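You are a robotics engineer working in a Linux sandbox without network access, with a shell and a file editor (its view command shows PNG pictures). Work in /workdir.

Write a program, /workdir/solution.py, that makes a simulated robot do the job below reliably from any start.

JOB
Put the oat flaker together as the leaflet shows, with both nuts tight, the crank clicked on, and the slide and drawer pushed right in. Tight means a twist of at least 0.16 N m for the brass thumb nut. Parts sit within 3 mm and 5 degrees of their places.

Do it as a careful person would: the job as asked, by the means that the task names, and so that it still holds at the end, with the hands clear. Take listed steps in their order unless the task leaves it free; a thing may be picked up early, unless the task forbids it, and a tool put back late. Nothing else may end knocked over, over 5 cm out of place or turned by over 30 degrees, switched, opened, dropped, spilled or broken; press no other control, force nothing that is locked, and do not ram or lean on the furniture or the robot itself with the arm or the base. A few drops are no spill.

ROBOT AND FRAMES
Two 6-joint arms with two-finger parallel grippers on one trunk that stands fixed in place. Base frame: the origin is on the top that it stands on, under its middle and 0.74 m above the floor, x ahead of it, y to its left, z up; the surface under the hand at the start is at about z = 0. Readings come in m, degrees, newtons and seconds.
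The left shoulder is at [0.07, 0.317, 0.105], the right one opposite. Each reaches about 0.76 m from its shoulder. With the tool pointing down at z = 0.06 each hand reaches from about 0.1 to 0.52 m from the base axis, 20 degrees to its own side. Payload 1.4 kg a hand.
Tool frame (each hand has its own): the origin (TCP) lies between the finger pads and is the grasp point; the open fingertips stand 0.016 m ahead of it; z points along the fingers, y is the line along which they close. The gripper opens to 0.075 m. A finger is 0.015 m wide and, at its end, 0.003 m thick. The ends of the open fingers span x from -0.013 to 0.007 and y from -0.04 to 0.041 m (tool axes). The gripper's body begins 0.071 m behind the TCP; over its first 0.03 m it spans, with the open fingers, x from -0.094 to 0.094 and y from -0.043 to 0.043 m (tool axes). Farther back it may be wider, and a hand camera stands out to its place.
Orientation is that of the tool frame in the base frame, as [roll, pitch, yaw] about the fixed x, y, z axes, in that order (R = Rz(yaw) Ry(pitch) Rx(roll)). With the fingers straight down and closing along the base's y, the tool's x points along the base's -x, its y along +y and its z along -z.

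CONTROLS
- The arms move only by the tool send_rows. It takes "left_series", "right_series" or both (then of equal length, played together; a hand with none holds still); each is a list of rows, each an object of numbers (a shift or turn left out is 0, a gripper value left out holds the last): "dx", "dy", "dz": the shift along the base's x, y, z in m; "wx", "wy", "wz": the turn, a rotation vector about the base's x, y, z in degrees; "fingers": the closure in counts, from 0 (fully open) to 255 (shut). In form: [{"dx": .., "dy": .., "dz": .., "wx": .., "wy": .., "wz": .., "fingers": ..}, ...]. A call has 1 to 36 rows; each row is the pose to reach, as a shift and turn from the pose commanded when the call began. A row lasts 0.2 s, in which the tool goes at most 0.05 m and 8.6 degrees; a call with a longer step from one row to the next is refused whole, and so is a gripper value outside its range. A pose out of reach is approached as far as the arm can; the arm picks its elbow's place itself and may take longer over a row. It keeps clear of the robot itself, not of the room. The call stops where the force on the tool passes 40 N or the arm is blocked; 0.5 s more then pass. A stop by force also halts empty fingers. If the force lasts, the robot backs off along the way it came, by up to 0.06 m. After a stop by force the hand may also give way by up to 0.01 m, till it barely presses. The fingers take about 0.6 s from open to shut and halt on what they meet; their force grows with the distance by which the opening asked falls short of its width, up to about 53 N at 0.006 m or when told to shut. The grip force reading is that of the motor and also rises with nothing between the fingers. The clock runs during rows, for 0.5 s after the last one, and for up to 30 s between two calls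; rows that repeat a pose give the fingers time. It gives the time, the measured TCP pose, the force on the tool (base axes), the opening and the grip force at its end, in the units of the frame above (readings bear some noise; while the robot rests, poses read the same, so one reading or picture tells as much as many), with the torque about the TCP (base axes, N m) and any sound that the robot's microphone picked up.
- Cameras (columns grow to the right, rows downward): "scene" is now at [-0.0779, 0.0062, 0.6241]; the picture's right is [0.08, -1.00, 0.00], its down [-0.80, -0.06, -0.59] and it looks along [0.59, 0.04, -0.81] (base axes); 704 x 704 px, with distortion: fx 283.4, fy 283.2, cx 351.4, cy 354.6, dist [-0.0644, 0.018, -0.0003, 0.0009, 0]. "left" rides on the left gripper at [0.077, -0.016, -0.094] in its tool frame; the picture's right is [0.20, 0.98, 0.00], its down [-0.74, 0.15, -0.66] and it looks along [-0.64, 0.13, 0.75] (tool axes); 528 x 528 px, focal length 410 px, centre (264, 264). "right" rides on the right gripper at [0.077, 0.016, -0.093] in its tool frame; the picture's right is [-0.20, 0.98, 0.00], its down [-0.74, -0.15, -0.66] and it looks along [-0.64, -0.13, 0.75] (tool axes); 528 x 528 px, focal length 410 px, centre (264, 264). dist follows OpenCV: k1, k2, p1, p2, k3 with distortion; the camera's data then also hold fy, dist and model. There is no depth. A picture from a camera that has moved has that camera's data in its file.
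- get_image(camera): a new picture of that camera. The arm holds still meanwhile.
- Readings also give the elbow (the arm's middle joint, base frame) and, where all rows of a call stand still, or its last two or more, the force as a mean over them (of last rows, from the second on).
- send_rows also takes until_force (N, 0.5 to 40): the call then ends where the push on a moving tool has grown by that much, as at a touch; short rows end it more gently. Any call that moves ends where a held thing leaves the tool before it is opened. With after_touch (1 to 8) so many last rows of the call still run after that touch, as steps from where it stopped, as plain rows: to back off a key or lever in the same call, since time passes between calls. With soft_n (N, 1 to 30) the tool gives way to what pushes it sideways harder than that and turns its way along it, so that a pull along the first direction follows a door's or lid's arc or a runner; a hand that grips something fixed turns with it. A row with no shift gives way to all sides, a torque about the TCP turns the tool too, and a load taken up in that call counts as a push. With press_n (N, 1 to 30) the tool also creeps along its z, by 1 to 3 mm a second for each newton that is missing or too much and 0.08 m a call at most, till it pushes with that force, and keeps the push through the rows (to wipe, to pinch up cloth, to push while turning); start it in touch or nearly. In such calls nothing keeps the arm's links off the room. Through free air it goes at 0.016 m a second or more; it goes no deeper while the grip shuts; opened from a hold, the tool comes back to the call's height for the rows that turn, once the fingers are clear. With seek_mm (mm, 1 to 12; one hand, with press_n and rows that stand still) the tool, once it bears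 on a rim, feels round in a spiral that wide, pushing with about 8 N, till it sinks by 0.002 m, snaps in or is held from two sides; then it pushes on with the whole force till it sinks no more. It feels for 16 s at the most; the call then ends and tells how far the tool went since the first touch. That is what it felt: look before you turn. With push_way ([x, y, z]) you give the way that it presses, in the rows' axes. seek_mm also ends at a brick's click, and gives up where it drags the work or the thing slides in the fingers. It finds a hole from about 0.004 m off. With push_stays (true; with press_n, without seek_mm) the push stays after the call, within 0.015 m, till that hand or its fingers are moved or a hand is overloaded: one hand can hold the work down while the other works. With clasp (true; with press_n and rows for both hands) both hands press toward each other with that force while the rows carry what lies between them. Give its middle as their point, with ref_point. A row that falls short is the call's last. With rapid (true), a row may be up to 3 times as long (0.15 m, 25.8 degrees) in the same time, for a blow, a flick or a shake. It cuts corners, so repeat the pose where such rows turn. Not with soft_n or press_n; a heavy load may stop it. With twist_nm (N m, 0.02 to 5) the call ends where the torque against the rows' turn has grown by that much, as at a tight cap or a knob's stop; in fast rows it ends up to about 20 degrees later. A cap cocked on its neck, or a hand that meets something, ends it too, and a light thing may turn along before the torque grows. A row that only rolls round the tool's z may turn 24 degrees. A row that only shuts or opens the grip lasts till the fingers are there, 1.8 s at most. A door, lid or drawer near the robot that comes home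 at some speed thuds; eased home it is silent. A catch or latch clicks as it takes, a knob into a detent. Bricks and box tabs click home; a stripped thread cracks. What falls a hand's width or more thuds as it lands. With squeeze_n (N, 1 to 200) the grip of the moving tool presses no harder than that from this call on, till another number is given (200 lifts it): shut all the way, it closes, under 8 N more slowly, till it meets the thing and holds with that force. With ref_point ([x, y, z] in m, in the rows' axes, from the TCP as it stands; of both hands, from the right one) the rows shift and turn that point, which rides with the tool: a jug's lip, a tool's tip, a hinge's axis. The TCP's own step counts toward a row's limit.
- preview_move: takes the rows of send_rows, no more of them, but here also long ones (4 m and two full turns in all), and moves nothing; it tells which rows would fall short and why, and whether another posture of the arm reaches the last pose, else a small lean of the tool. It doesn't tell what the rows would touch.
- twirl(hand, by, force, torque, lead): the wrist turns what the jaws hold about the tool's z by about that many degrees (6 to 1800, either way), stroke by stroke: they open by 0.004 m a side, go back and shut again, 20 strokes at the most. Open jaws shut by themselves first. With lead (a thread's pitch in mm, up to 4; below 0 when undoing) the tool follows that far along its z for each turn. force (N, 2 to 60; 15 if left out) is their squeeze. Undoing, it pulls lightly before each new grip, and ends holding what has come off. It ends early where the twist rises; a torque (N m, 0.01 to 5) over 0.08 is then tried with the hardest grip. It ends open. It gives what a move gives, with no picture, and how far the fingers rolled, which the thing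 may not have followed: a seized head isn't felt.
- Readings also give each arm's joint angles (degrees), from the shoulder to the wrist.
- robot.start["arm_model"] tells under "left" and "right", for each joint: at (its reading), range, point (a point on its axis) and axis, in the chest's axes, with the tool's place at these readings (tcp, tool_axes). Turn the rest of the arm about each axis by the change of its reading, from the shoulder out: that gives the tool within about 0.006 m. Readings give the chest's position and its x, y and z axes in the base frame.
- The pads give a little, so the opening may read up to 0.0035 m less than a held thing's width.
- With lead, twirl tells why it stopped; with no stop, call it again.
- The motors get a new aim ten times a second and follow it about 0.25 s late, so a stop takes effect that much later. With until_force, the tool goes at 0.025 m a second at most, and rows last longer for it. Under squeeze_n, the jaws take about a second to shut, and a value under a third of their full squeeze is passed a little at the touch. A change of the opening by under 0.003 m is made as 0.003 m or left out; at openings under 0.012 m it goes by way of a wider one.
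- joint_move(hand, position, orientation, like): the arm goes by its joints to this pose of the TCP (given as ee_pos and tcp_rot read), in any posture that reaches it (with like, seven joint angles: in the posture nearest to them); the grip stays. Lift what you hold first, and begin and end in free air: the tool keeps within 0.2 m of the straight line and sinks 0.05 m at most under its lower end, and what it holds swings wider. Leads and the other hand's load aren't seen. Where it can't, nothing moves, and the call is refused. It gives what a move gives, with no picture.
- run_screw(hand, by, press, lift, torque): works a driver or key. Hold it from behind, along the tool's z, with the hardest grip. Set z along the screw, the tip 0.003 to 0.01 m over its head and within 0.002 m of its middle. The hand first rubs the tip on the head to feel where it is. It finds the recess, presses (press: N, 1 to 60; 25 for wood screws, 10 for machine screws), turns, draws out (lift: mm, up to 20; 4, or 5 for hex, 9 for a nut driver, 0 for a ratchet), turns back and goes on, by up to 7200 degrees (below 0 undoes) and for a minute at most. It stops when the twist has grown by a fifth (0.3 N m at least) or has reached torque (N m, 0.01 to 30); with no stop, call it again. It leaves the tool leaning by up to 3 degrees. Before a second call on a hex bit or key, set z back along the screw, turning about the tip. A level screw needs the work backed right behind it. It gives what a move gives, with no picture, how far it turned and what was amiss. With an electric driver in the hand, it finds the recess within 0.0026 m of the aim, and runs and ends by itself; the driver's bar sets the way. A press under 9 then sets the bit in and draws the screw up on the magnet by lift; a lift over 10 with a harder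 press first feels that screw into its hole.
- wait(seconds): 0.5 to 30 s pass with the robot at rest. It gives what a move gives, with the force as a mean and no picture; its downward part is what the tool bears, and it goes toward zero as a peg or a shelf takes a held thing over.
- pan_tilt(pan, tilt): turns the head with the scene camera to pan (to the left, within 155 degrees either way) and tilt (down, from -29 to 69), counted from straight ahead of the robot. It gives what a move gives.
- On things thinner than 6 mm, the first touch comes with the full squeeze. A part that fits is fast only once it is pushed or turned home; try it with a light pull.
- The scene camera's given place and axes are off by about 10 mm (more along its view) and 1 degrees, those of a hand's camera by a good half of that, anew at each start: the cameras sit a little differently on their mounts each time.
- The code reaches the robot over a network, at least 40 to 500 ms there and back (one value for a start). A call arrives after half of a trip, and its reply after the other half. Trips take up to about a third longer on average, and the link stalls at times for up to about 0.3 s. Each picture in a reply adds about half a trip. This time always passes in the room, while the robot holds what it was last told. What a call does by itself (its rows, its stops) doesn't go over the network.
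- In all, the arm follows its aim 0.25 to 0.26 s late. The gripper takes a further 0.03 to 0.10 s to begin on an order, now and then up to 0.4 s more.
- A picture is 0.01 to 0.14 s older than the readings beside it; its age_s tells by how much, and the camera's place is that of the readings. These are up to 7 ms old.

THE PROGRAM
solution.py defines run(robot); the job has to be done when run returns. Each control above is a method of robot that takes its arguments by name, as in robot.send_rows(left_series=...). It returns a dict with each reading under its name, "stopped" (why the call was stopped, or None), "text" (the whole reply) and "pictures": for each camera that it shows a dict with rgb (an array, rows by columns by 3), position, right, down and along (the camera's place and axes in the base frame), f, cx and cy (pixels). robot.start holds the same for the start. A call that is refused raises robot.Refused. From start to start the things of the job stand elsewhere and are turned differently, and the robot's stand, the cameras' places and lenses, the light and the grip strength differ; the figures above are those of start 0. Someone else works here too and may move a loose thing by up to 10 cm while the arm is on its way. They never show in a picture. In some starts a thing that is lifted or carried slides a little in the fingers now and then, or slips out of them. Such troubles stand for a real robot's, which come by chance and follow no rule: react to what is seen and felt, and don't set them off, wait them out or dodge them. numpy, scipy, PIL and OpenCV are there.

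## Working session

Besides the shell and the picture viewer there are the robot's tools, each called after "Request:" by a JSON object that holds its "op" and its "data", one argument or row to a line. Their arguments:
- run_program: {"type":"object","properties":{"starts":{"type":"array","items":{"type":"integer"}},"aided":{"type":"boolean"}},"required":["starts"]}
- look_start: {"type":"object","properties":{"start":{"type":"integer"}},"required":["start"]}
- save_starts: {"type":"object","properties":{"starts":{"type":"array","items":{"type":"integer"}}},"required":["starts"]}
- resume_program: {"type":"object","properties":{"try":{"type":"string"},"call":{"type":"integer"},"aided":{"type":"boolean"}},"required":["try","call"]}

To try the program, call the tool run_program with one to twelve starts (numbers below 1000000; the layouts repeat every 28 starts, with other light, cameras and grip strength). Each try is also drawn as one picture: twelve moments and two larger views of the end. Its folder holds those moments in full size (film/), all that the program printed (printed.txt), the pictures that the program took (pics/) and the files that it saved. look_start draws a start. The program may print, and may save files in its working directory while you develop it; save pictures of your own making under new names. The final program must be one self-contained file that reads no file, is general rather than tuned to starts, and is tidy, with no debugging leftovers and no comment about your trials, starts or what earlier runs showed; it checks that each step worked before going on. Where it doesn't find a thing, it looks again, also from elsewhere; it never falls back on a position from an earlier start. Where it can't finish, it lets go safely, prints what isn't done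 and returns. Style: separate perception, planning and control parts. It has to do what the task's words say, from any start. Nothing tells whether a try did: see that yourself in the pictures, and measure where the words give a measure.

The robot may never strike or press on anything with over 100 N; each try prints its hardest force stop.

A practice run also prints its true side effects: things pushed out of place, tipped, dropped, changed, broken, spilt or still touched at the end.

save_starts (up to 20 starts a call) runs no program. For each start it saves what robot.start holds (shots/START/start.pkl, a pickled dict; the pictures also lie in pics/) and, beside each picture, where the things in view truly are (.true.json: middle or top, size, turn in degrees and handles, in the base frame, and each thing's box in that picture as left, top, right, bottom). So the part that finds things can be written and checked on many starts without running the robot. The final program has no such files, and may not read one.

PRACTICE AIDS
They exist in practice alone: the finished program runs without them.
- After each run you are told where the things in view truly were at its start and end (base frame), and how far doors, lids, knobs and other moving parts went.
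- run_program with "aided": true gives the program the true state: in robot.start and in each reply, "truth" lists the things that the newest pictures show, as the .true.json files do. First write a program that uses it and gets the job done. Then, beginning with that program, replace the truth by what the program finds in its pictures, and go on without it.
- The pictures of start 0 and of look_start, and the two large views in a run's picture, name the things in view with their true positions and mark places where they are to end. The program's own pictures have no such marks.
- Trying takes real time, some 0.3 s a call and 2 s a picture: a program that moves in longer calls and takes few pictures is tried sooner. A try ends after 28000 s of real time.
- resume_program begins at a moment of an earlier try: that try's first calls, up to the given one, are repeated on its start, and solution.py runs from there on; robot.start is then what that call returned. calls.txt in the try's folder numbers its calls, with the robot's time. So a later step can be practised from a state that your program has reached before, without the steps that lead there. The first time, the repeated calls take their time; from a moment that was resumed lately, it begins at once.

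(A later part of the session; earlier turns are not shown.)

```bash
cd /workdir && cat src/f_vision.py src/g_perception.py
```

```text
# =====================================================================================
# Perception: fitting shapes to the edges in pictures
# =====================================================================================


def camera_pose(data):
    u, _, vt = np.linalg.svd(np.array([data["right"], data["down"], data["along"]], float).T)
    return pose(data["position"], u @ vt)


class Picture:
    """One camera picture.  Points are given to it in the camera's own frame."""

    def __init__(self, data):
        self.pose, self.arm = camera_pose(data), None
        self.rgb = np.asarray(data["rgb"])[..., :3].astype(np.float32)
        self.size = self.rgb.shape[0]
        self.f = float(data["f"])
        self.centre = np.array([data["cx"], data["cy"]], float) - 0.5
        if data.get("dist") is not None:
            K = np.array([[self.f, 0, self.centre[0]], [0, data["fy"], self.centre[1]], [0, 0, 1]])
            square = K.copy()
            square[1, 1] = self.f
            self.rgb = cv2.undistort(self.rgb, K, np.array(data["dist"], float), None, square)
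        self.smooth = cv2.GaussianBlur(self.rgb, (0, 0), 0.6)
        self.blockers = []
        self._maps = {}

    def project(self, points):
        return points[..., :2] / np.maximum(points[..., 2:], 1e-3) * self.f + self.centre

    def rays(self, pixels):
        flat = (np.asarray(pixels, float) - self.centre) / self.f
        return np.concatenate([flat, np.ones_like(flat[..., :1])], -1)

    def inside(self, pixels, border=3):
        return ((pixels > border) & (pixels < self.size - 1 - border)).all(-1)

    def sample(self, pixels, image=None):
        grid = np.asarray(pixels, np.float32).reshape(len(pixels), -1, 2)
        image = self.smooth if image is None else image
        return cv2.remap(image, grid, None, cv2.INTER_LINEAR, borderMode=cv2.BORDER_REPLICATE)

    def edge_profiles(self, pixels, normals, reach):
        """Edge strength along each normal, in half-pixel steps out to the reach."""
        steps = np.arange(-2 * reach - 1, 2 * reach + 2) / 2
        line = pixels[:, None] + steps[:, None] * normals[:, None]
        along = (normals[:, ::-1] * [1, -1])[:, None]
        colour = sum(self.sample(line + k * along) for k in (-1.5, 0, 1.5)) / 3
        slope = np.linalg.norm(colour[:, 2:] - colour[:, :-2], axis=2)
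        level = cv2.blur(colour.mean(2), (9, 1))[:, 1:-1]
        return steps[1:-1], slope / np.sqrt(level + 25) * 10

    def direction_maps(self, tolerance):
        """For 12 directions, how clearly such an edge passes within about the tolerance of each cell."""
        if tolerance not in self._maps:
            image = cv2.GaussianBlur(self.rgb, (0, 0), 0.9)
            gx, gy = (cv2.Sobel(image, cv2.CV_32F, 1 - k, k, scale=1 / 8) for k in (0, 1))
            xx, yy, xy = (gx * gx).sum(2), (gy * gy).sum(2), (gx * gy).sum(2)
            power = np.hypot(xx - yy, 2 * xy) * 100 / (image.mean(2) + 25)
            angle = np.arctan2(2 * xy, xx - yy)
            maps = []
            for k in range(12):
                m = power / (power + 16) * np.maximum(np.cos(angle - k * np.pi / 6), 0) ** 4
                m = cv2.dilate(m.astype(np.float32), np.ones((tolerance + 1 - tolerance % 2,) * 2, np.uint8))
                maps.append(cv2.GaussianBlur(m, (0, 0), 0.4 * tolerance)[::2, ::2])
            maps = np.array(maps)
            self._maps[tolerance] = maps - 0.7 * maps.mean(0)
        return self._maps[tolerance]


def visible_edges(picture, shape, T, others=()):
    """Indices of the shape's edge points that show when it has the pose T in the camera's frame."""
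    index = shape.seen_from(inverse(T)[:3, 3])
    points = apply(T, shape.points[index])
    keep = (points[:, 2] > 0.02) & picture.inside(picture.project(points))
    for other, place, grow in list(picture.blockers) + list(others):
        back = inverse(place)
        keep[keep] = ~other.hides(back[:3, 3], apply(back, points[keep]), grow)
    return index[keep]


def edge_lines(picture, shape, T, index):
    """Pixels and unit normals of edge points, and how little each edge is foreshortened."""
    points = apply(T, shape.points[index])
    pixels = picture.project(points)
    along = picture.project(points + 1e-4 * shape.tangents[index] @ T[:3, :3].T) - pixels
    length = np.linalg.norm(along, axis=1) + 1e-12
    return pixels, along[:, ::-1] * [1, -1] / length[:, None], length * points[:, 2] / (1e-4 * picture.f)


class Matches:
    """Model edge points paired with the picture edges found near them."""

    def __init__(self, picture, shape, T, others, reach):
        self.picture = picture
        index = visible_edges(picture, shape, T, others)
        pixels, normals, stretch = edge_lines(picture, shape, T, index)
        self.points, self.normals = shape.points[index], normals
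        self.share = shape.weights[index] * np.minimum(stretch, 1)
        self.targets, self.quality = pixels, np.zeros(len(index))
        if len(index) == 0:
            return
        steps, strength = picture.edge_profiles(pixels, normals, reach + 1)
        peak = (strength[:, 1:-1] >= strength[:, :-2]) & (strength[:, 1:-1] > strength[:, 2:])
        value = strength[:, 1:-1] / (strength[:, 1:-1] + 8)
        off = steps[1:-1] / (0.6 * reach)
        if reach > 8:
            off = (steps[1:-1] - (normals @ self._common_shift(peak * value, reach))[:, None]) / 2.5
        best = np.argmax(peak * value * np.exp(-0.5 * off ** 2), axis=1)
        rows = np.arange(len(index))
        a, b, c = (strength[rows, best + k] for k in range(3))
        offset = steps[best + 1] + 0.5 * np.clip(0.5 * (a - c) / np.minimum(a - 2 * b + c, -1e-6), -1, 1)
        self.targets = pixels + offset[:, None] * normals
        self.quality = peak[rows, best] * b ** 2 / (b ** 2 + 25)

    def _common_shift(self, peaks, reach):
        """The shift in the picture that brings most of the model's edges onto peaks."""
        some = slice(None, None, len(peaks) // 300 + 1)
        near = np.max([np.roll(peaks[some], k, 1) * np.exp(-k * k / 14) for k in range(-6, 7)], axis=0)
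        shifts = np.array([s for s in itertools.product(range(-reach, reach + 1), repeat=2) if np.hypot(*s) <= reach])
        columns = np.round(2 * self.normals[some] @ shifts.T).astype(int) + near.shape[1] // 2
        score = self.share[some] @ np.take_along_axis(near, columns, 1)
        return shifts[np.argmax(score * (1 - 0.15 * (shifts ** 2).sum(1) / reach ** 2))]

    def errors(self, T):
        return ((self.picture.project(apply(T, self.points)) - self.targets) * self.normals).sum(1)

    def support(self, T, tolerance=1.0):
        """The share of the visible model edges that lie on a picture edge."""
        close = np.exp(-0.5 * (self.errors(T) / tolerance) ** 2)
        return float((self.share * self.quality * close).sum() / (self.share.sum() + 3))


class Fit:
    """Robust least squares for parameters that place shapes in pictures.

    layout(parameters) returns one (picture, shape, pose in the camera's frame, hiding shapes) per
    item.  The parameters start at zero, where they are expected within the given spreads.
    """

    EDGE_NOISE = 0.8

    def __init__(self, layout, spreads, start=None, reaches=(6, 4, 3, 2, 2)):
        spreads = np.asarray(spreads, float)
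        x = np.zeros(len(spreads)) if start is None else np.array(start, float)
        for reach in reaches:
            items = layout(x)
            self.matches = [Matches(*item, reach) for item in items]
            weight = np.concatenate([m.share * m.quality for m in self.matches]) / self.EDGE_NOISE ** 2
            errors = self._errors(items)
            slopes = np.stack([(self._errors(layout(x + 1e-3 * d)) - errors) / 1e-3 for d in np.diag(spreads)], 1)
            step = np.zeros(len(x))
            for scale in (0.6 * reach, 0.4 * reach, 0.25 * reach, 0.25 * reach):
                robust = weight / (1 + ((errors + slopes @ step) / scale) ** 2) ** 2
                normal = slopes.T @ (slopes * robust[:, None]) + np.eye(len(x))
                step = -np.linalg.solve(normal, slopes.T @ (robust * errors) + x / spreads)
            x = x + step * spreads
        self.x, self.items = x, layout(x)
        self.covariance = np.linalg.inv(normal) * np.outer(spreads, spreads)
        self.supports = [m.support(item[2]) for m, item in zip(self.matches, self.items)]
        self.counts = [float(m.share.sum()) for m in self.matches]

    def _errors(self, items):
        return np.concatenate([m.errors(item[2]) for m, item in zip(self.matches, items)])


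def nudged(T, step, about=(0, 0, 0)):
    """Pose T moved in its own axes by a shift and a turn about one of its points."""
    return T @ shift(*(np.asarray(about) + step[:3])) @ turn(step[3:6], 1.0) @ shift(*(-np.asarray(about)))


def slide_search(picture, shape, guesses, window, tolerance=4, others=(), keep=6):
    """Slides each guess over the picture by up to window pixels; gives the best (score, pose) pairs."""
    cells = int(window // 2)
    maps = np.pad(picture.direction_maps(tolerance), ((0, 0), (cells, cells), (cells, cells)))
    patches = np.lib.stride_tricks.sliding_window_view(maps, (2 * cells + 1,) * 2, axis=(1, 2))
    found, eyes, views = [], [], []
    for T in guesses:
        eye = unit(inverse(T)[:3, 3] - shape.middle)
        known = np.argmax(np.array(eyes) @ eye) if eyes else None
        if known is None or eyes[known] @ eye < 0.995:
            index = visible_edges(picture, shape, T, others)
            known = len(eyes)
            eyes.append(eye)
            views.append(index[::len(index) // 160 + 1])
        index = views[known]
        pixels, normals, stretch = edge_lines(picture, shape, T, index)
        share = shape.weights[index] * np.minimum(stretch, 1)
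        inside = picture.inside(pixels)
        if inside.sum() < 8:
            continue
        cell = np.round(pixels[inside] / 2).astype(int)
        direction = np.round(np.arctan2(normals[inside, 1], normals[inside, 0]) * 12 / np.pi).astype(int) % 12
        score = np.tensordot(share[inside].astype(np.float32), patches[direction, cell[:, 1], cell[:, 0]], 1)
        row, column = np.unravel_index(np.argmax(score), score.shape)
        middle = apply(T, shape.middle)
        moved = picture.rays(picture.project(middle) + 2 * (np.array([column, row]) - cells))
        found.append((score[row, column] / (share.sum() + 4), turn(np.cross(unit(middle), unit(moved)), 57.3) @ T))
    return sorted(found, key=lambda pair: -pair[0])[:keep]
# =====================================================================================
# Perception: where the things and the hands are
# =====================================================================================

HAND_SPREADS = np.array([0.002, 0.002, 0.002, 0.4, 0.4, 0.4])
ON_TABLE = np.array([0.01, 0.01, 0.0001, 0.05, 0.05, 10])
IN_HAND = np.array([0.002, 0.0005, 0.002, 0.7, 4, 0.7])
ANYHOW = np.array([0.004, 0.004, 0.004, 5, 5, 5])


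def hiding_shapes(world, picture, thing):
    """The other things, in the camera's frame, that may stand in front of a thing."""
    back = inverse(picture.pose)
    target = apply(back, thing.middle)
    found = []
    for other in world.things:
        middle = apply(back, other.middle)
        along = np.clip(middle @ target / (target @ target), 0, 1)
        if other is not thing and not other.shape.clear and other.kind.name != "obstacle" \
                and norm(middle - along * target) < other.shape.radius + along * thing.shape.radius:
            found.append((other.shape, back @ other.pose, 0.0))
    return found


class Adjustment:
    """Fits things, and the hands that carry them and the cameras, to pictures taken at rest.

    free maps each thing that may be out of place to its spreads: in the base's axes, or in the tool's
    if it is held.  The anchors are taken as they are.
    """

    def __init__(self, world, pictures, free, anchors=(), hands=HAND_SPREADS, reaches=(16, 6, 4, 3, 2, 2)):
        self.free, self.things = list(free), list(free) + list(anchors)
        carriers = [picture.arm for picture in pictures] + [thing.holder for thing in free]
        self.arms = [arm for arm in world.arms if arm in carriers]
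        self.tools = {arm: displaced(arm.pose, -arm.correction) for arm in self.arms}
        self.before = {thing: (thing.grip if thing.holder else thing.place, thing.middle) for thing in free}
        pairs = [(picture, thing, hiding_shapes(world, picture, thing)) for thing in self.things for picture in pictures]

        def layout(x):
            self._unpack(x)
            eyes = {p: inverse(self.hands[p.arm] @ p.arm.camera if p.arm else p.pose) for p in pictures}
            return [(p, thing.shape, eyes[p] @ self.poses.get(thing, thing.place), others) for p, thing, others in pairs]

        start = np.concatenate([arm.correction for arm in self.arms] + [np.zeros(6 * len(free))])
        self.fit = Fit(layout, np.concatenate([hands] * len(self.arms) + list(free.values())), start, reaches)
        counts = np.reshape(self.fit.counts, (len(self.things), -1))
        supports = np.reshape(self.fit.supports, counts.shape)
        self.count = dict(zip(self.things, counts.sum(1)))
        self.support = dict(zip(self.things, (supports * counts).sum(1) / np.maximum(counts.sum(1), 1e-6)))

    def _unpack(self, x):
        steps = x.reshape(-1, 6)
        self.corrections = dict(zip(self.arms, steps))
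        self.hands = {arm: displaced(self.tools[arm], step) for arm, step in self.corrections.items()}
        self.poses, self.grips = {}, {}
        for thing, step in zip(self.free, steps[len(self.arms):]):
            T, middle = self.before[thing]
            if thing.holder:
                self.grips[thing] = displaced(np.eye(4), step) @ T
                self.poses[thing] = self.hands[thing.holder] @ self.grips[thing]
            else:
                self.poses[thing] = displaced(pose(middle), step) @ pose(-middle) @ T

    def accept(self):
        for arm, step in self.corrections.items():
            arm.correction = step.copy()
        for thing in self.free:
            if thing.holder:
                thing.grip = self.grips[thing]
            else:
                thing.place = self.poses[thing]


def spun(thing, yaw, offset=(0, 0, 0)):
    """A thing's pose after a turn about the upright through its middle, and a shift."""
    return pose(thing.middle + offset) @ turn(Z, yaw) @ pose(-thing.middle) @ thing.place


def table_guesses(world, picture, thing, yaws, reach, keep=4):
    """Poses on the table, within the reach of where a thing is believed to lie, that suit the picture."""
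    eye, back, height = picture.pose[:3, 3], inverse(picture.pose), thing.middle[2]
    distance = norm(thing.middle - eye)
    away = unit((thing.middle - eye) * [1, 1, 0])
    step = 4 * distance ** 2 / (picture.f * thing.shape.radius)
    steps = np.arange(-(reach // step), reach // step + 1) * step
    guesses = [back @ spun(thing, yaw, away * d) for yaw in yaws for d in steps]
    window = min(reach * picture.f / distance + 8, 150)
    found = []
    for _, T in slide_search(picture, thing.shape, guesses, window, 5, hiding_shapes(world, picture, thing), 4 * keep):
        T = picture.pose @ T
        ray = apply(T, thing.shape.middle) - eye
        spot = eye + ray * (height - eye[2]) / min(ray[2], -1e-3)
        place = spun(thing, yaw_of(T @ inverse(thing.place)), spot - thing.middle)
        if all(norm(difference(place, other) * [1, 1, 1, 0, 0, 0.0004]) > 0.003 for other in found):
            found.append(place)
    return found[:keep]


def find_on_table(world, picture, thing, yaws, reach):
    """The best fit of a thing on the table, near where it is believed to lie."""
    believed, best = thing.place, None
    for place in table_guesses(world, picture, thing, yaws, reach):
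        thing.place = place
        trial = Adjustment(world, [picture], {thing: ON_TABLE}, reaches=(12, 9, 6, 4, 3, 2, 2))
        if best is None or trial.support[thing] > best.support[thing]:
            best = trial
    thing.place = believed
    return best


def find_anyhow(picture, shape, T, spreads, window, count=60):
    """The best fit of a shape that is about at T in the camera's frame: its support and its pose."""
    random = np.random.default_rng(0)
    guesses = [nudged(T, random.normal(0, spreads) * (k > 0), shape.middle) for k in range(count)]
    best = (0.0, T)
    for _, guess in slide_search(picture, shape, guesses, window, 6, keep=4):
        fit = Fit(lambda x: [(picture, shape, nudged(guess, x, shape.middle), ())], spreads, reaches=(8, 6, 4, 3, 2, 2))
        best = max(best, (fit.supports[0], fit.items[0][2]), key=lambda pair: pair[0])
        if best[0] > 0.7:
            break
    return best


def camera_on_hand(arm, picture):
    """Where the camera sits on the hand, found from the outline of the fingers; and how well that fits."""
    picture.blockers = []
    outline, T = outline_shape(arm.opening / MM), inverse(arm.nominal_camera)
    spreads = np.array([0.004, 0.004, 0.008, 0.5, 0.5, 0.5])
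    guesses = [pose(step) @ T for step in np.random.default_rng(0).normal(0, 1.3 * spreads[:3], (300, 3))]
    fits = [Fit(lambda x: [(picture, outline, displaced(np.eye(4), x) @ T, ())], spreads,
                np.r_[(guess @ inverse(T))[:3, 3], 0, 0, 0], (12, 8, 5, 3, 2))
            for _, guess in slide_search(picture, outline, guesses, 8, 6)]
    best = max(fits, key=lambda fit: fit.supports[0])
    return best.supports[0], inverse(best.items[0][2])


class Calibration:
    """Finds the frame's place and the errors of both arms from sightings of the frame."""

    NOISE = np.array([0.0005] * 3 + [0.12] * 3)
    FRAME_SPREADS = np.array([0.03, 0.03, 3.0])

    def __init__(self, world):
        self.world, self.first_guess = world, world.frame.place
        self.sightings = {arm: [] for arm in world.arms}
        self.x = np.zeros(3 + 2 * len(Kinematics.ERROR_SPREADS))

    def add(self, arm, frame_in_camera):
        self.sightings[arm].append((arm.joints, inverse(arm.camera @ frame_in_camera)))
        self.x = least_squares(self._misfit, self.x, loss="soft_l1", f_scale=2.0, max_nfev=8).x
        self.world.frame.place, models = self._models(self.x)
        for each, model in zip(self.world.arms, models):
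            each.kin = model

    def _models(self, x):
        dx, dy, yaw = x[:3] * self.FRAME_SPREADS
        errors = Kinematics.USUAL_ERRORS + x[3:].reshape(2, -1) * Kinematics.ERROR_SPREADS
        return (shift(dx, dy) @ self.first_guess @ turn(Z, yaw),
                [Kinematics(arm.nominal.description, e) for arm, e in zip(self.world.arms, errors)])

    def _misfit(self, x):
        frame, models = self._models(x)
        rows = [x]
        for arm, model in zip(self.world.arms, models):
            if self.sightings[arm]:
                joints, tools = map(np.array, zip(*self.sightings[arm]))
                expected, seen = model.chain(joints)[0], frame @ tools
                turned = Rotation.from_matrix(seen[:, :3, :3] @ expected[:, :3, :3].transpose(0, 2, 1))
                miss = np.c_[seen[:, :3, 3] - expected[:, :3, 3], turned.as_rotvec(degrees=True)]
                rows.append((miss / self.NOISE).ravel())
        return np.concatenate(rows)


class Cameras:
    """Takes the pictures, and tells each one where it was taken from and which hands are in the way."""

    def __init__(self, robot, world):
        self.robot, self.world = robot, world

    def of_hand(self, arm):
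        picture = Picture(self.robot.get_image(camera=arm.side)["pictures"][arm.side])
        arm.read_pose = picture.pose @ inverse(arm.nominal_camera)
        picture.arm, picture.pose = arm, arm.pose @ arm.camera
        return self._with_hands(picture)

    def _with_hands(self, picture):
        picture.blockers = [(hand_shape(int(round(arm.opening / MM))), inverse(picture.pose) @ arm.pose,
                             0.001 if arm is picture.arm else 0.002) for arm in self.world.arms]
        return picture
```

```bash
cd /workdir && cat src/h_planning.py src/i_control.py
```

```text
# =====================================================================================
# Planning: room around the arms, paths, places to look from, grasps
# =====================================================================================

LINK_RADII = np.array([0.05, 0.055, 0.045, 0.045, 0.045, 0.045])


def link_points(links):
    shoulder, elbow, pitch, wrist = links.transpose(1, 0, 2)
    return np.stack([(shoulder + elbow) / 2, elbow, (2 * elbow + pitch) / 3, (elbow + 2 * pitch) / 3, pitch, wrist], 1)


def placed_points(poses, spheres):
    return np.einsum("nij,sj->nsi", poses[:, :3, :3], spheres[:, :3]) + poses[:, None, :3, 3]


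class Space:
    """The room that one arm has: the table, all things but the skipped ones, and the other arm."""

    FAR = 0.06

    def __init__(self, world, arm, skip=(), alone=False):
        self.arm, self.kin = arm, arm.kin
        self.bodies = [(thing.shape, inverse(thing.pose), thing.middle) for thing in world.things
                       if thing.holder is not arm and thing not in skip]
        other = world.other(arm)
        T, links = other.kin.chain(other.joints)
        feet = [(*a.kin.mount[:2, 3], z, 0.06) for a in world.arms for z in (0.02, 0.09)]
        spheres = other.spheres()
        self.balls = np.array(feet) if alone else np.vstack([
            feet, np.c_[link_points(links)[0], LINK_RADII], np.c_[placed_points(T, spheres)[0], spheres[:, 3]][spheres[:, 3] > 0.003]])

    def distance(self, points, radii):
        """The least gap for each row of spheres."""
        flat, radii = points.reshape(-1, 3), np.tile(radii, len(points))
        gap = np.minimum(flat[:, 2] - radii, self.FAR)
        tree = cKDTree(flat, balanced_tree=False, compact_nodes=False)
        for shape, back, middle in self.bodies:
            near = np.array(tree.query_ball_point(middle, shape.radius + 2 * self.FAR), int)
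            local = apply(back, flat[near])
            beyond = np.maximum(np.maximum(shape.low - local, local - shape.high), 0)
            close = np.sqrt((beyond * beyond).sum(1)) - radii[near] < gap[near]
            near = near[close]
            gap[near] = np.minimum(gap[near], shape.distance(local[close]) - radii[near])
        low, high = flat.min(0) - 2 * self.FAR, flat.max(0) + 2 * self.FAR
        for ball in self.balls[((self.balls[:, :3] > low - 0.06) & (self.balls[:, :3] < high + 0.06)).all(1)]:
            away = flat - ball[:3]
            gap = np.minimum(gap, np.sqrt((away * away).sum(1)) - radii - ball[3])
        return gap.reshape(len(points), -1).min(1)

    def hand_room(self, poses, spheres):
        return self.distance(placed_points(np.asarray(poses).reshape(-1, 4, 4), spheres), spheres[:, 3])

    def room(self, joints, spheres):
        """The least gap that the arm, with these spheres for its hand, has at each row of joints."""
        T, links = self.kin.chain(joints)
        hand, arm = placed_points(T, spheres), link_points(links)
        gap = self.distance(np.concatenate([hand, arm[:, 1:]], 1), np.r_[spheres[:, 3], LINK_RADII[1:]])
        for centre in (arm[:, 0], arm[:, 1]):
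            gap = np.minimum(gap, (np.linalg.norm(hand - centre[:, None], axis=2) - spheres[:, 3] - 0.05).min(1))
        return gap


class PathPlanner:
    """Finds joint paths for one arm, whose hand and load are given as spheres in the tool frame."""

    def __init__(self, space, spheres):
        self.space, self.kin, self.spheres = space, space.kin, spheres
        self.random = np.random.default_rng(0)

    def room(self, joints):
        return self.space.room(joints, self.spheres)

    @staticmethod
    def _line(a, b):
        return a + (b - a) * np.linspace(0, 1, int(np.abs((b - a) * [1, 1, 1, 0.7, 0.6, 0.4]).max() / 1.5) + 2)[:, None]

    def path(self, start, goal, margin):
        """Joint rows from start to goal that keep the margin, save where they leave and arrive."""
        ends = np.array([start, goal])
        end_room = self.room(ends) - 0.003
        end_tips = self.kin.chain(ends)[0][:, :3, 3]

        def free(a, b):
            rows = self._line(a, b)
            away = np.linalg.norm(self.kin.chain(rows)[0][:, None, :3, 3] - end_tips, axis=2)
            needed = np.minimum(margin, (end_room + 0.2 * away).min(1))
            return all((self.room(rows[part]) >= needed[part]).all() for part in (slice(1, None, 5), slice(None)))

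        if free(start, goal):
            return self._line(start, goal)
        route = self._shortest([start, goal] + self._via_points(start, goal, margin), free)
        return None if route is None else np.vstack([self._line(a, b) for a, b in zip(route, route[1:])])

    def _via_points(self, start, goal, margin):
        found = []
        for q in (start, goal):
            T = self.kin.tool_pose(q)
            backed = [T @ shift(z=-d) for d in (0.04, 0.08)] + [lifted(T, d) for d in (0.03, 0.06, 0.1)]
            joints, slack = self.kin.solve(backed + [shift(x=-d) @ T for d in (0.03, 0.06)])
            found += list(joints[slack > 0])
        for part in np.linspace(0, 1, 5):
            q = start + part * (goal - start)
            found += [q - [0, up, bend, 0, 0, 0] for up, bend in ((8, 8), (15, 5), (5, 20), (20, 25), (35, 10), (25, -15))]
            found += list(q + self.random.normal([0, -12, -12, 0, 0, 0], [15, 15, 15, 15, 10, 10], (5, 6)))
        found = np.clip(found, self.kin.low + 2, self.kin.high - 2)
        found[:, 2] = np.maximum(found[:, 2], 32)
        return list(found[self.room(found) > margin / 2])

    @staticmethod
    def _shortest(nodes, free):
        """Cheapest route from node 0 to node 1; edges are only tested when a route needs them."""
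        nodes = np.array(nodes)
        cost = np.linalg.norm((nodes[:, None] - nodes) * [1, 1, 1, 0.6, 0.6, 0.4], axis=2) + 5
        tested = set()
        for _ in range(300):
            total, before = dijkstra(cost, indices=0, return_predecessors=True)
            if not np.isfinite(total[1]):
                return None
            route = [1]
            while route[-1] != 0:
                route.append(before[route[-1]])
            for edge in zip(route, route[1:]):
                if edge not in tested and not free(nodes[edge[0]], nodes[edge[1]]):
                    cost[edge] = cost[edge[::-1]] = 0
                    break
                tested.update((edge, edge[::-1]))
            else:
                return nodes[route[::-1]]
        return None


VIEW_TURNS = np.array([turn(Z, yaw) @ turn(Y, -pitch) @ turn(X, lean) @ FINGERS_DOWN for yaw in range(-180, 180, 15)
                       for pitch in range(-30, 61, 10) for lean in range(-45, 46, 15)])


def viewpoints(world, arm, target, distance, elevation, azimuth=None, room=0.02, skip=(), limit=3):
    """Tool poses from which the hand's camera sees the target, the best first.

    The camera should look down by the elevation and, if one is given, toward the azimuth.
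    """
    ranges = distance * np.array([1.0, 1.15, 1.35])
    poses = np.repeat(VIEW_TURNS, len(ranges), axis=0)
    ranges = np.tile(ranges, len(VIEW_TURNS))
    sight = poses[:, :3, :3] @ arm.camera[:3, :3] @ unit([0, -0.17, 1])
    eyes = target - sight * ranges[:, None]
    poses[:, :3, 3] = eyes - poses[:, :3, :3] @ arm.camera[:3, 3]
    q, slack = arm.kin.solve(poses)
    cost = np.abs(np.degrees(np.arcsin(-sight[:, 2])) - elevation) + 60 * (ranges / distance - 1)
    cost += 0.04 * np.abs(q - arm.joints).sum(1) + 0.1 * np.abs(q[:, 4] - 90)
    if azimuth is not None:
        cost += 0.7 * np.abs(wrap(np.degrees(np.arctan2(sight[:, 1], sight[:, 0])) - azimuth))
    order = np.flatnonzero(slack > 3)
    order = order[np.argsort(cost[order])]
    space, spheres, found = Space(world, arm), arm.spheres(), []
    hiding = Space(world, arm, skip, alone=True)
    for batch in np.array_split(order, max(1, len(order) // 25)):
        if len(batch) == 0 or len(found) >= limit:
            break
        batch = batch[space.room(q[batch], spheres) > room]
        for i in batch:
            line = eyes[i] + np.linspace(0, 0.88, 25)[:, None] * (target - eyes[i])
            if len(found) < limit and hiding.distance(line[None], np.zeros(len(line)))[0] > 0.004:
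                found.append(poses[i])
    return found


def paced(kin, joints, room):
    """Thins a dense joint path out to rows of one time step each, shorter where there is little room."""
    poses = kin.chain(joints)[0]
    moves = np.diff(poses[:, :3, 3], axis=0)
    turned = Rotation.from_matrix(poses[1:, :3, :3] @ poses[:-1, :3, :3].transpose(0, 2, 1)).magnitude()
    lengths = np.maximum(np.linalg.norm(moves, axis=1), 0.33 * turned)
    time = np.r_[0, np.cumsum(lengths / np.clip(0.012 + 0.9 * np.minimum(room[1:], room[:-1]), 0.012, 0.044) + 1e-9)]
    ticks = np.linspace(0, time[-1], int(time[-1]) + 2)[1:]
    return np.stack([np.interp(ticks, time, column) for column in joints.T], 1)


class Stop:
    """A pose of a thing where it is taken or left.

    way is the shift that takes it, or the hand, clear of there; gap is how far each finger opens; the
    hand must also be able to hold the thing in the poses of the route.
    """

    def __init__(self, place, way, gap, route=()):
        self.place, self.way, self.gap = place, np.asarray(way, float), gap
        self.route = [pose(way) @ place, *route]


Move = collections.namedtuple("Move", "arm grasp source target")


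def table_stop(thing, place):
    height = np.ptp(apply(place, thing.shape.corners)[:, 2])
    return Stop(place, Z * (0.012 + min(height, 0.022)), 0.006)


class Grasping:
    """Rates the grasps of one thing, for one arm."""

    def __init__(self, world, arm, thing):
        self.arm, self.kind = arm, thing.kind
        self.space = Space(world, arm, [thing], alone=True)
        self.known = {}

    def costs(self, stop):
        """What each grasp costs at a stop, as far as is known; infinite where it cannot be done."""
        if stop not in self.known:
            tools = stop.place @ self.kind.grasps
            q, slack = self.arm.kin.solve(tools)
            camera = tools[:, 2] @ self.arm.nominal_camera[:, 3]
            able = (slack > 2.5) & (camera > 0.022)
            for place in stop.route:
                slack[able] = np.minimum(slack[able], self.arm.kin.solve(place @ self.kind.grasps[able])[1])
                able &= slack > 2.5
            lean = np.degrees(np.arccos(np.clip(-tools[:, 2, 2], -1, 1)))
            cost = self.kind.costs / 2 + 0.3 * np.maximum(10 - slack, 0) + 0.02 * np.abs(q[:, 4] - 90) + 0.03 * lean
            self.known[stop] = np.where(able, cost, np.inf), set()
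        return self.known[stop][0]

    def check(self, stop, grasp):
        """Adds the cost for want of room to one grasp; tells whether that was still to do."""
        costs, checked = self.known[stop]
        if grasp in checked:
            return False
        checked.add(grasp)
        tool = stop.place @ self.kind.grasps[grasp]
        joints = self.arm.kin.solve([pose(stop.way * part) @ tool for part in (0, 0.3, 0.6, 1)])[0]
        room = self.space.room(joints, self.arm.spheres(self.kind.widths[grasp] + 2 * stop.gap)).min()
        costs[grasp] += np.inf if room < 0.0005 else 1500 * max(0.003 - room, 0) + 150 * max(0.01 - room, 0)
        return True


def cheapest_moves(graspings, source, targets, halts=(), limit=np.inf):
    """The cheapest chain of moves from the source to a target, by way of halts on the table; or None."""
    stops = [source, *halts, *targets]
    first_target, size = 1 + len(halts), len(graspings[0].kind.grasps)

    def row(k):
        return np.concatenate([grasping.costs(stops[k]) for grasping in graspings])

    costs = np.array([row(k) for k in range(len(stops))])
    links = np.array([(costs + costs[k]).min(1) for k in range(len(stops))]) + 10
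    for _ in range(1200):
        total, before = dijkstra(np.where(np.arange(len(stops))[:, None] < first_target, links, np.inf),
                                 indices=0, return_predecessors=True)
        chain = [first_target + int(np.argmin(total[first_target:]))]
        if not total[chain[0]] < limit:
            return None
        while chain[0] != 0:
            chain.insert(0, before[chain[0]])
        moves, changed = [], set()
        for a, b in zip(chain, chain[1:]):
            which, grasp = divmod(int(np.argmin(costs[a] + costs[b])), size)
            moves.append(Move(graspings[which].arm, grasp, stops[a], stops[b]))
            changed.update(k for k in (a, b) if graspings[which].check(stops[k], grasp))
        if not changed:
            return moves
        for k in changed:
            costs[k] = row(k)
            links[k] = links[:, k] = (costs + costs[k]).min(1) + 10
    return None


def free_spots(world, thing, count=6):
    """Points on the table, within easy reach and apart from each other, where a thing has room."""
    spots = np.array([(x, y, 0.0) for x in np.arange(0.14, 0.47, 0.02) for y in np.arange(-0.5, 0.51, 0.02)])
    others = [other for other in world.things if other is not thing]
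    room = np.min([np.min([other.shape.distance(apply(inverse(other.pose), spots + [0, 0, z])) for other in others], 0)
                   for z in (0.005, 0.05, 0.1)], axis=0) - thing.shape.radius
    reach = np.array([np.linalg.norm(spots - arm.kin.mount[:3, 3], axis=1) for arm in world.arms])
    merit = np.minimum(room, 0.08) - 0.5 * np.abs(reach.min(0) - 0.3) + 0.03 * (reach.max(0) < 0.42)
    merit[(room < 0.012) | (reach.min(0) < 0.2)] = -np.inf
    chosen = []
    while len(chosen) < count and np.isfinite(merit.max()):
        chosen.append(spots[np.argmax(merit)])
        merit[np.linalg.norm(spots - chosen[-1], axis=1) < 0.1] = -np.inf
    return chosen


def plan_moves(world, thing, targets):
    """Moves that bring a loose thing to one of the targets, setting it down on the way if need be."""
    graspings = [Grasping(world, arm, thing) for arm in world.arms]
    source = table_stop(thing, thing.place)
    moves = cheapest_moves(graspings, source, targets, limit=26)
    if moves is None:
        period = 360 / len([T for T in thing.kind.alike if T[2, 2] > 0.999])
        halts = []
        for spot, yaw in itertools.product(free_spots(world, thing), np.arange(0, period, 22.5)):
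            place = turn(Z, yaw) @ thing.kind.lying
            halts.append(table_stop(thing, pose(spot - apply(place, thing.shape.middle) * [1, 1, 0]) @ place))
        moves = cheapest_moves(graspings, source, targets, halts)
    return moves
# =====================================================================================
# Control: one arm, with its friction and its errors made up for
# =====================================================================================


class Trouble(Exception):
    """A step has failed; it may be worth trying again."""


class Arm:
    """Poses here are where the tool truly is, as far as the cameras have shown."""

    FRICTION = np.array([0.36, 0.38, 0.48, 0.33, 0.33, 0.31])
    BACKLASH = np.array([0.13, 0.02, 0.0, 0.0, 0.0, 0.02])
    STIFFNESS = np.array([80, 80, 80, 10, 10, 10.0])
    FULL_OPENING = 0.075

    def __init__(self, robot, side):
        self.robot, self.side = robot, side
        self.nominal = Kinematics(robot.start["arm_model"][side])
        self.kin = Kinematics(self.nominal.description, Kinematics.USUAL_ERRORS)
        self.heading, self.bias, self.trim, self.correction = np.zeros((4, 6))
        self.note(robot.start)
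        self.nominal_camera = self.camera = inverse(self.read_pose) @ camera_pose(robot.start["pictures"][side])
        self.command, self.aim = self.read_pose, self.joints

    def note(self, reply):
        rotation = Rotation.from_euler("xyz", reply[self.side + "_tcp_rot"], degrees=True).as_matrix()
        self.read_pose = pose(reply[self.side + "_ee_pos"], rotation)
        self.force = np.array(reply[self.side + "_ft_force"])
        self.torque = np.array(reply[self.side + "_wrist_torque"])
        self.opening, self.squeeze = reply[self.side + "_width"], reply[self.side + "_finger_force"]

    @property
    def joints(self):
        return self.nominal.solve(self.read_pose)[0][0] - self.BACKLASH * self.heading

    @property
    def pose(self):
        return displaced(self.kin.tool_pose(self.joints), self.correction)

    @property
    def goal(self):
        """The pose that the arm was last sent to."""
        return displaced(self.kin.tool_pose(self.aim), self.correction)

    def spheres(self, opening=None):
        opening = self.opening if opening is None else min(opening, self.FULL_OPENING)
        return hand_spheres(int(round(opening / MM)), int(self.nominal_camera[1, 3] / MM))

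    def joints_for(self, poses):
        joints, slack = self.kin.solve([displaced(T, -self.correction) for T in poses])
        if slack.min() < -1:
            raise Trouble("the %s arm cannot reach" % self.side)
        return joints

    def bracing(self, joints, force, point):
        """By how much the joints' commands must lead for a point of the tool to push with a force."""
        places = self.kin.chain(joints + np.vstack([np.zeros(6), 0.01 * np.eye(6)]))[0] @ np.r_[point, 1]
        levers = (places[1:, :3] - places[0, :3]) / np.radians(0.01)
        return np.degrees(levers @ force / self.STIFFNESS)

    def _commands(self, joints, leads):
        ahead = []
        for q, lead in zip(joints, leads):
            self.heading = np.clip(self.heading + (q - self.aim) / 0.12, -1, 1)
            self.aim = q
            ahead.append(q + self.FRICTION * self.heading + self.bias + self.trim + lead)
        commands = [self.command]
        for T in self.nominal.chain(ahead)[0]:
            commands += between(commands[-1], T, 0.049, 8.4)
        return commands[1:]

    def play(self, joints, opening=None, forces=None, point=(0, 0, 0), **options):
        """Leads the arm through rows of joints, pushing with the forces; gives the reason if it was stopped."""
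        leads = np.zeros((len(joints), 6))
        if forces is not None:
            leads = [self.bracing(q, f, point) for q, f in zip(joints, np.broadcast_to(forces, (len(joints), 3)))]
        commands = self._commands(joints, leads)
        grip = {} if opening is None else {"fingers": float(np.clip(255 * (1 - opening / self.FULL_OPENING), 0, 255))}
        for first in range(0, len(commands), 36):
            part = commands[first:first + 36]
            rows = [dict(zip(("dx", "dy", "dz", "wx", "wy", "wz"), map(float, difference(self.command, T))), **grip)
                    for T in part]
            self.reply = self.robot.send_rows(**{self.side + "_series": rows}, **options)
            self.note(self.reply)
            self.command = part[-1]
            if self.reply["stopped"]:
                self.take_reading_as_command()
                return self.reply["stopped"]
        return None

    def take_reading_as_command(self):
        self.heading, self.trim = np.zeros((2, 6))
        self.command, self.aim = self.read_pose, self.joints

    def through(self, poses, **options):
        return self.play(self.joints_for(poses), **options)

    def line(self, T, step=0.02, **options):
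        return self.through(between(self.goal, T, step, 300 * step), **options)

    def fingers(self, opening, **options):
        return self.play([self.aim], opening, **options)

    def settle(self, T, tolerance=0.0015):
        """Moves to a pose in free air, and makes up for most of what the joints fall short."""
        self.line(T)
        for _ in range(2):
            if norm(difference(self.pose, T) * [1, 1, 1, 0.002, 0.002, 0.002]) < tolerance:
                break
            self.trim += 0.6 * (self.aim - self.joints)
            self.play([self.aim])
```

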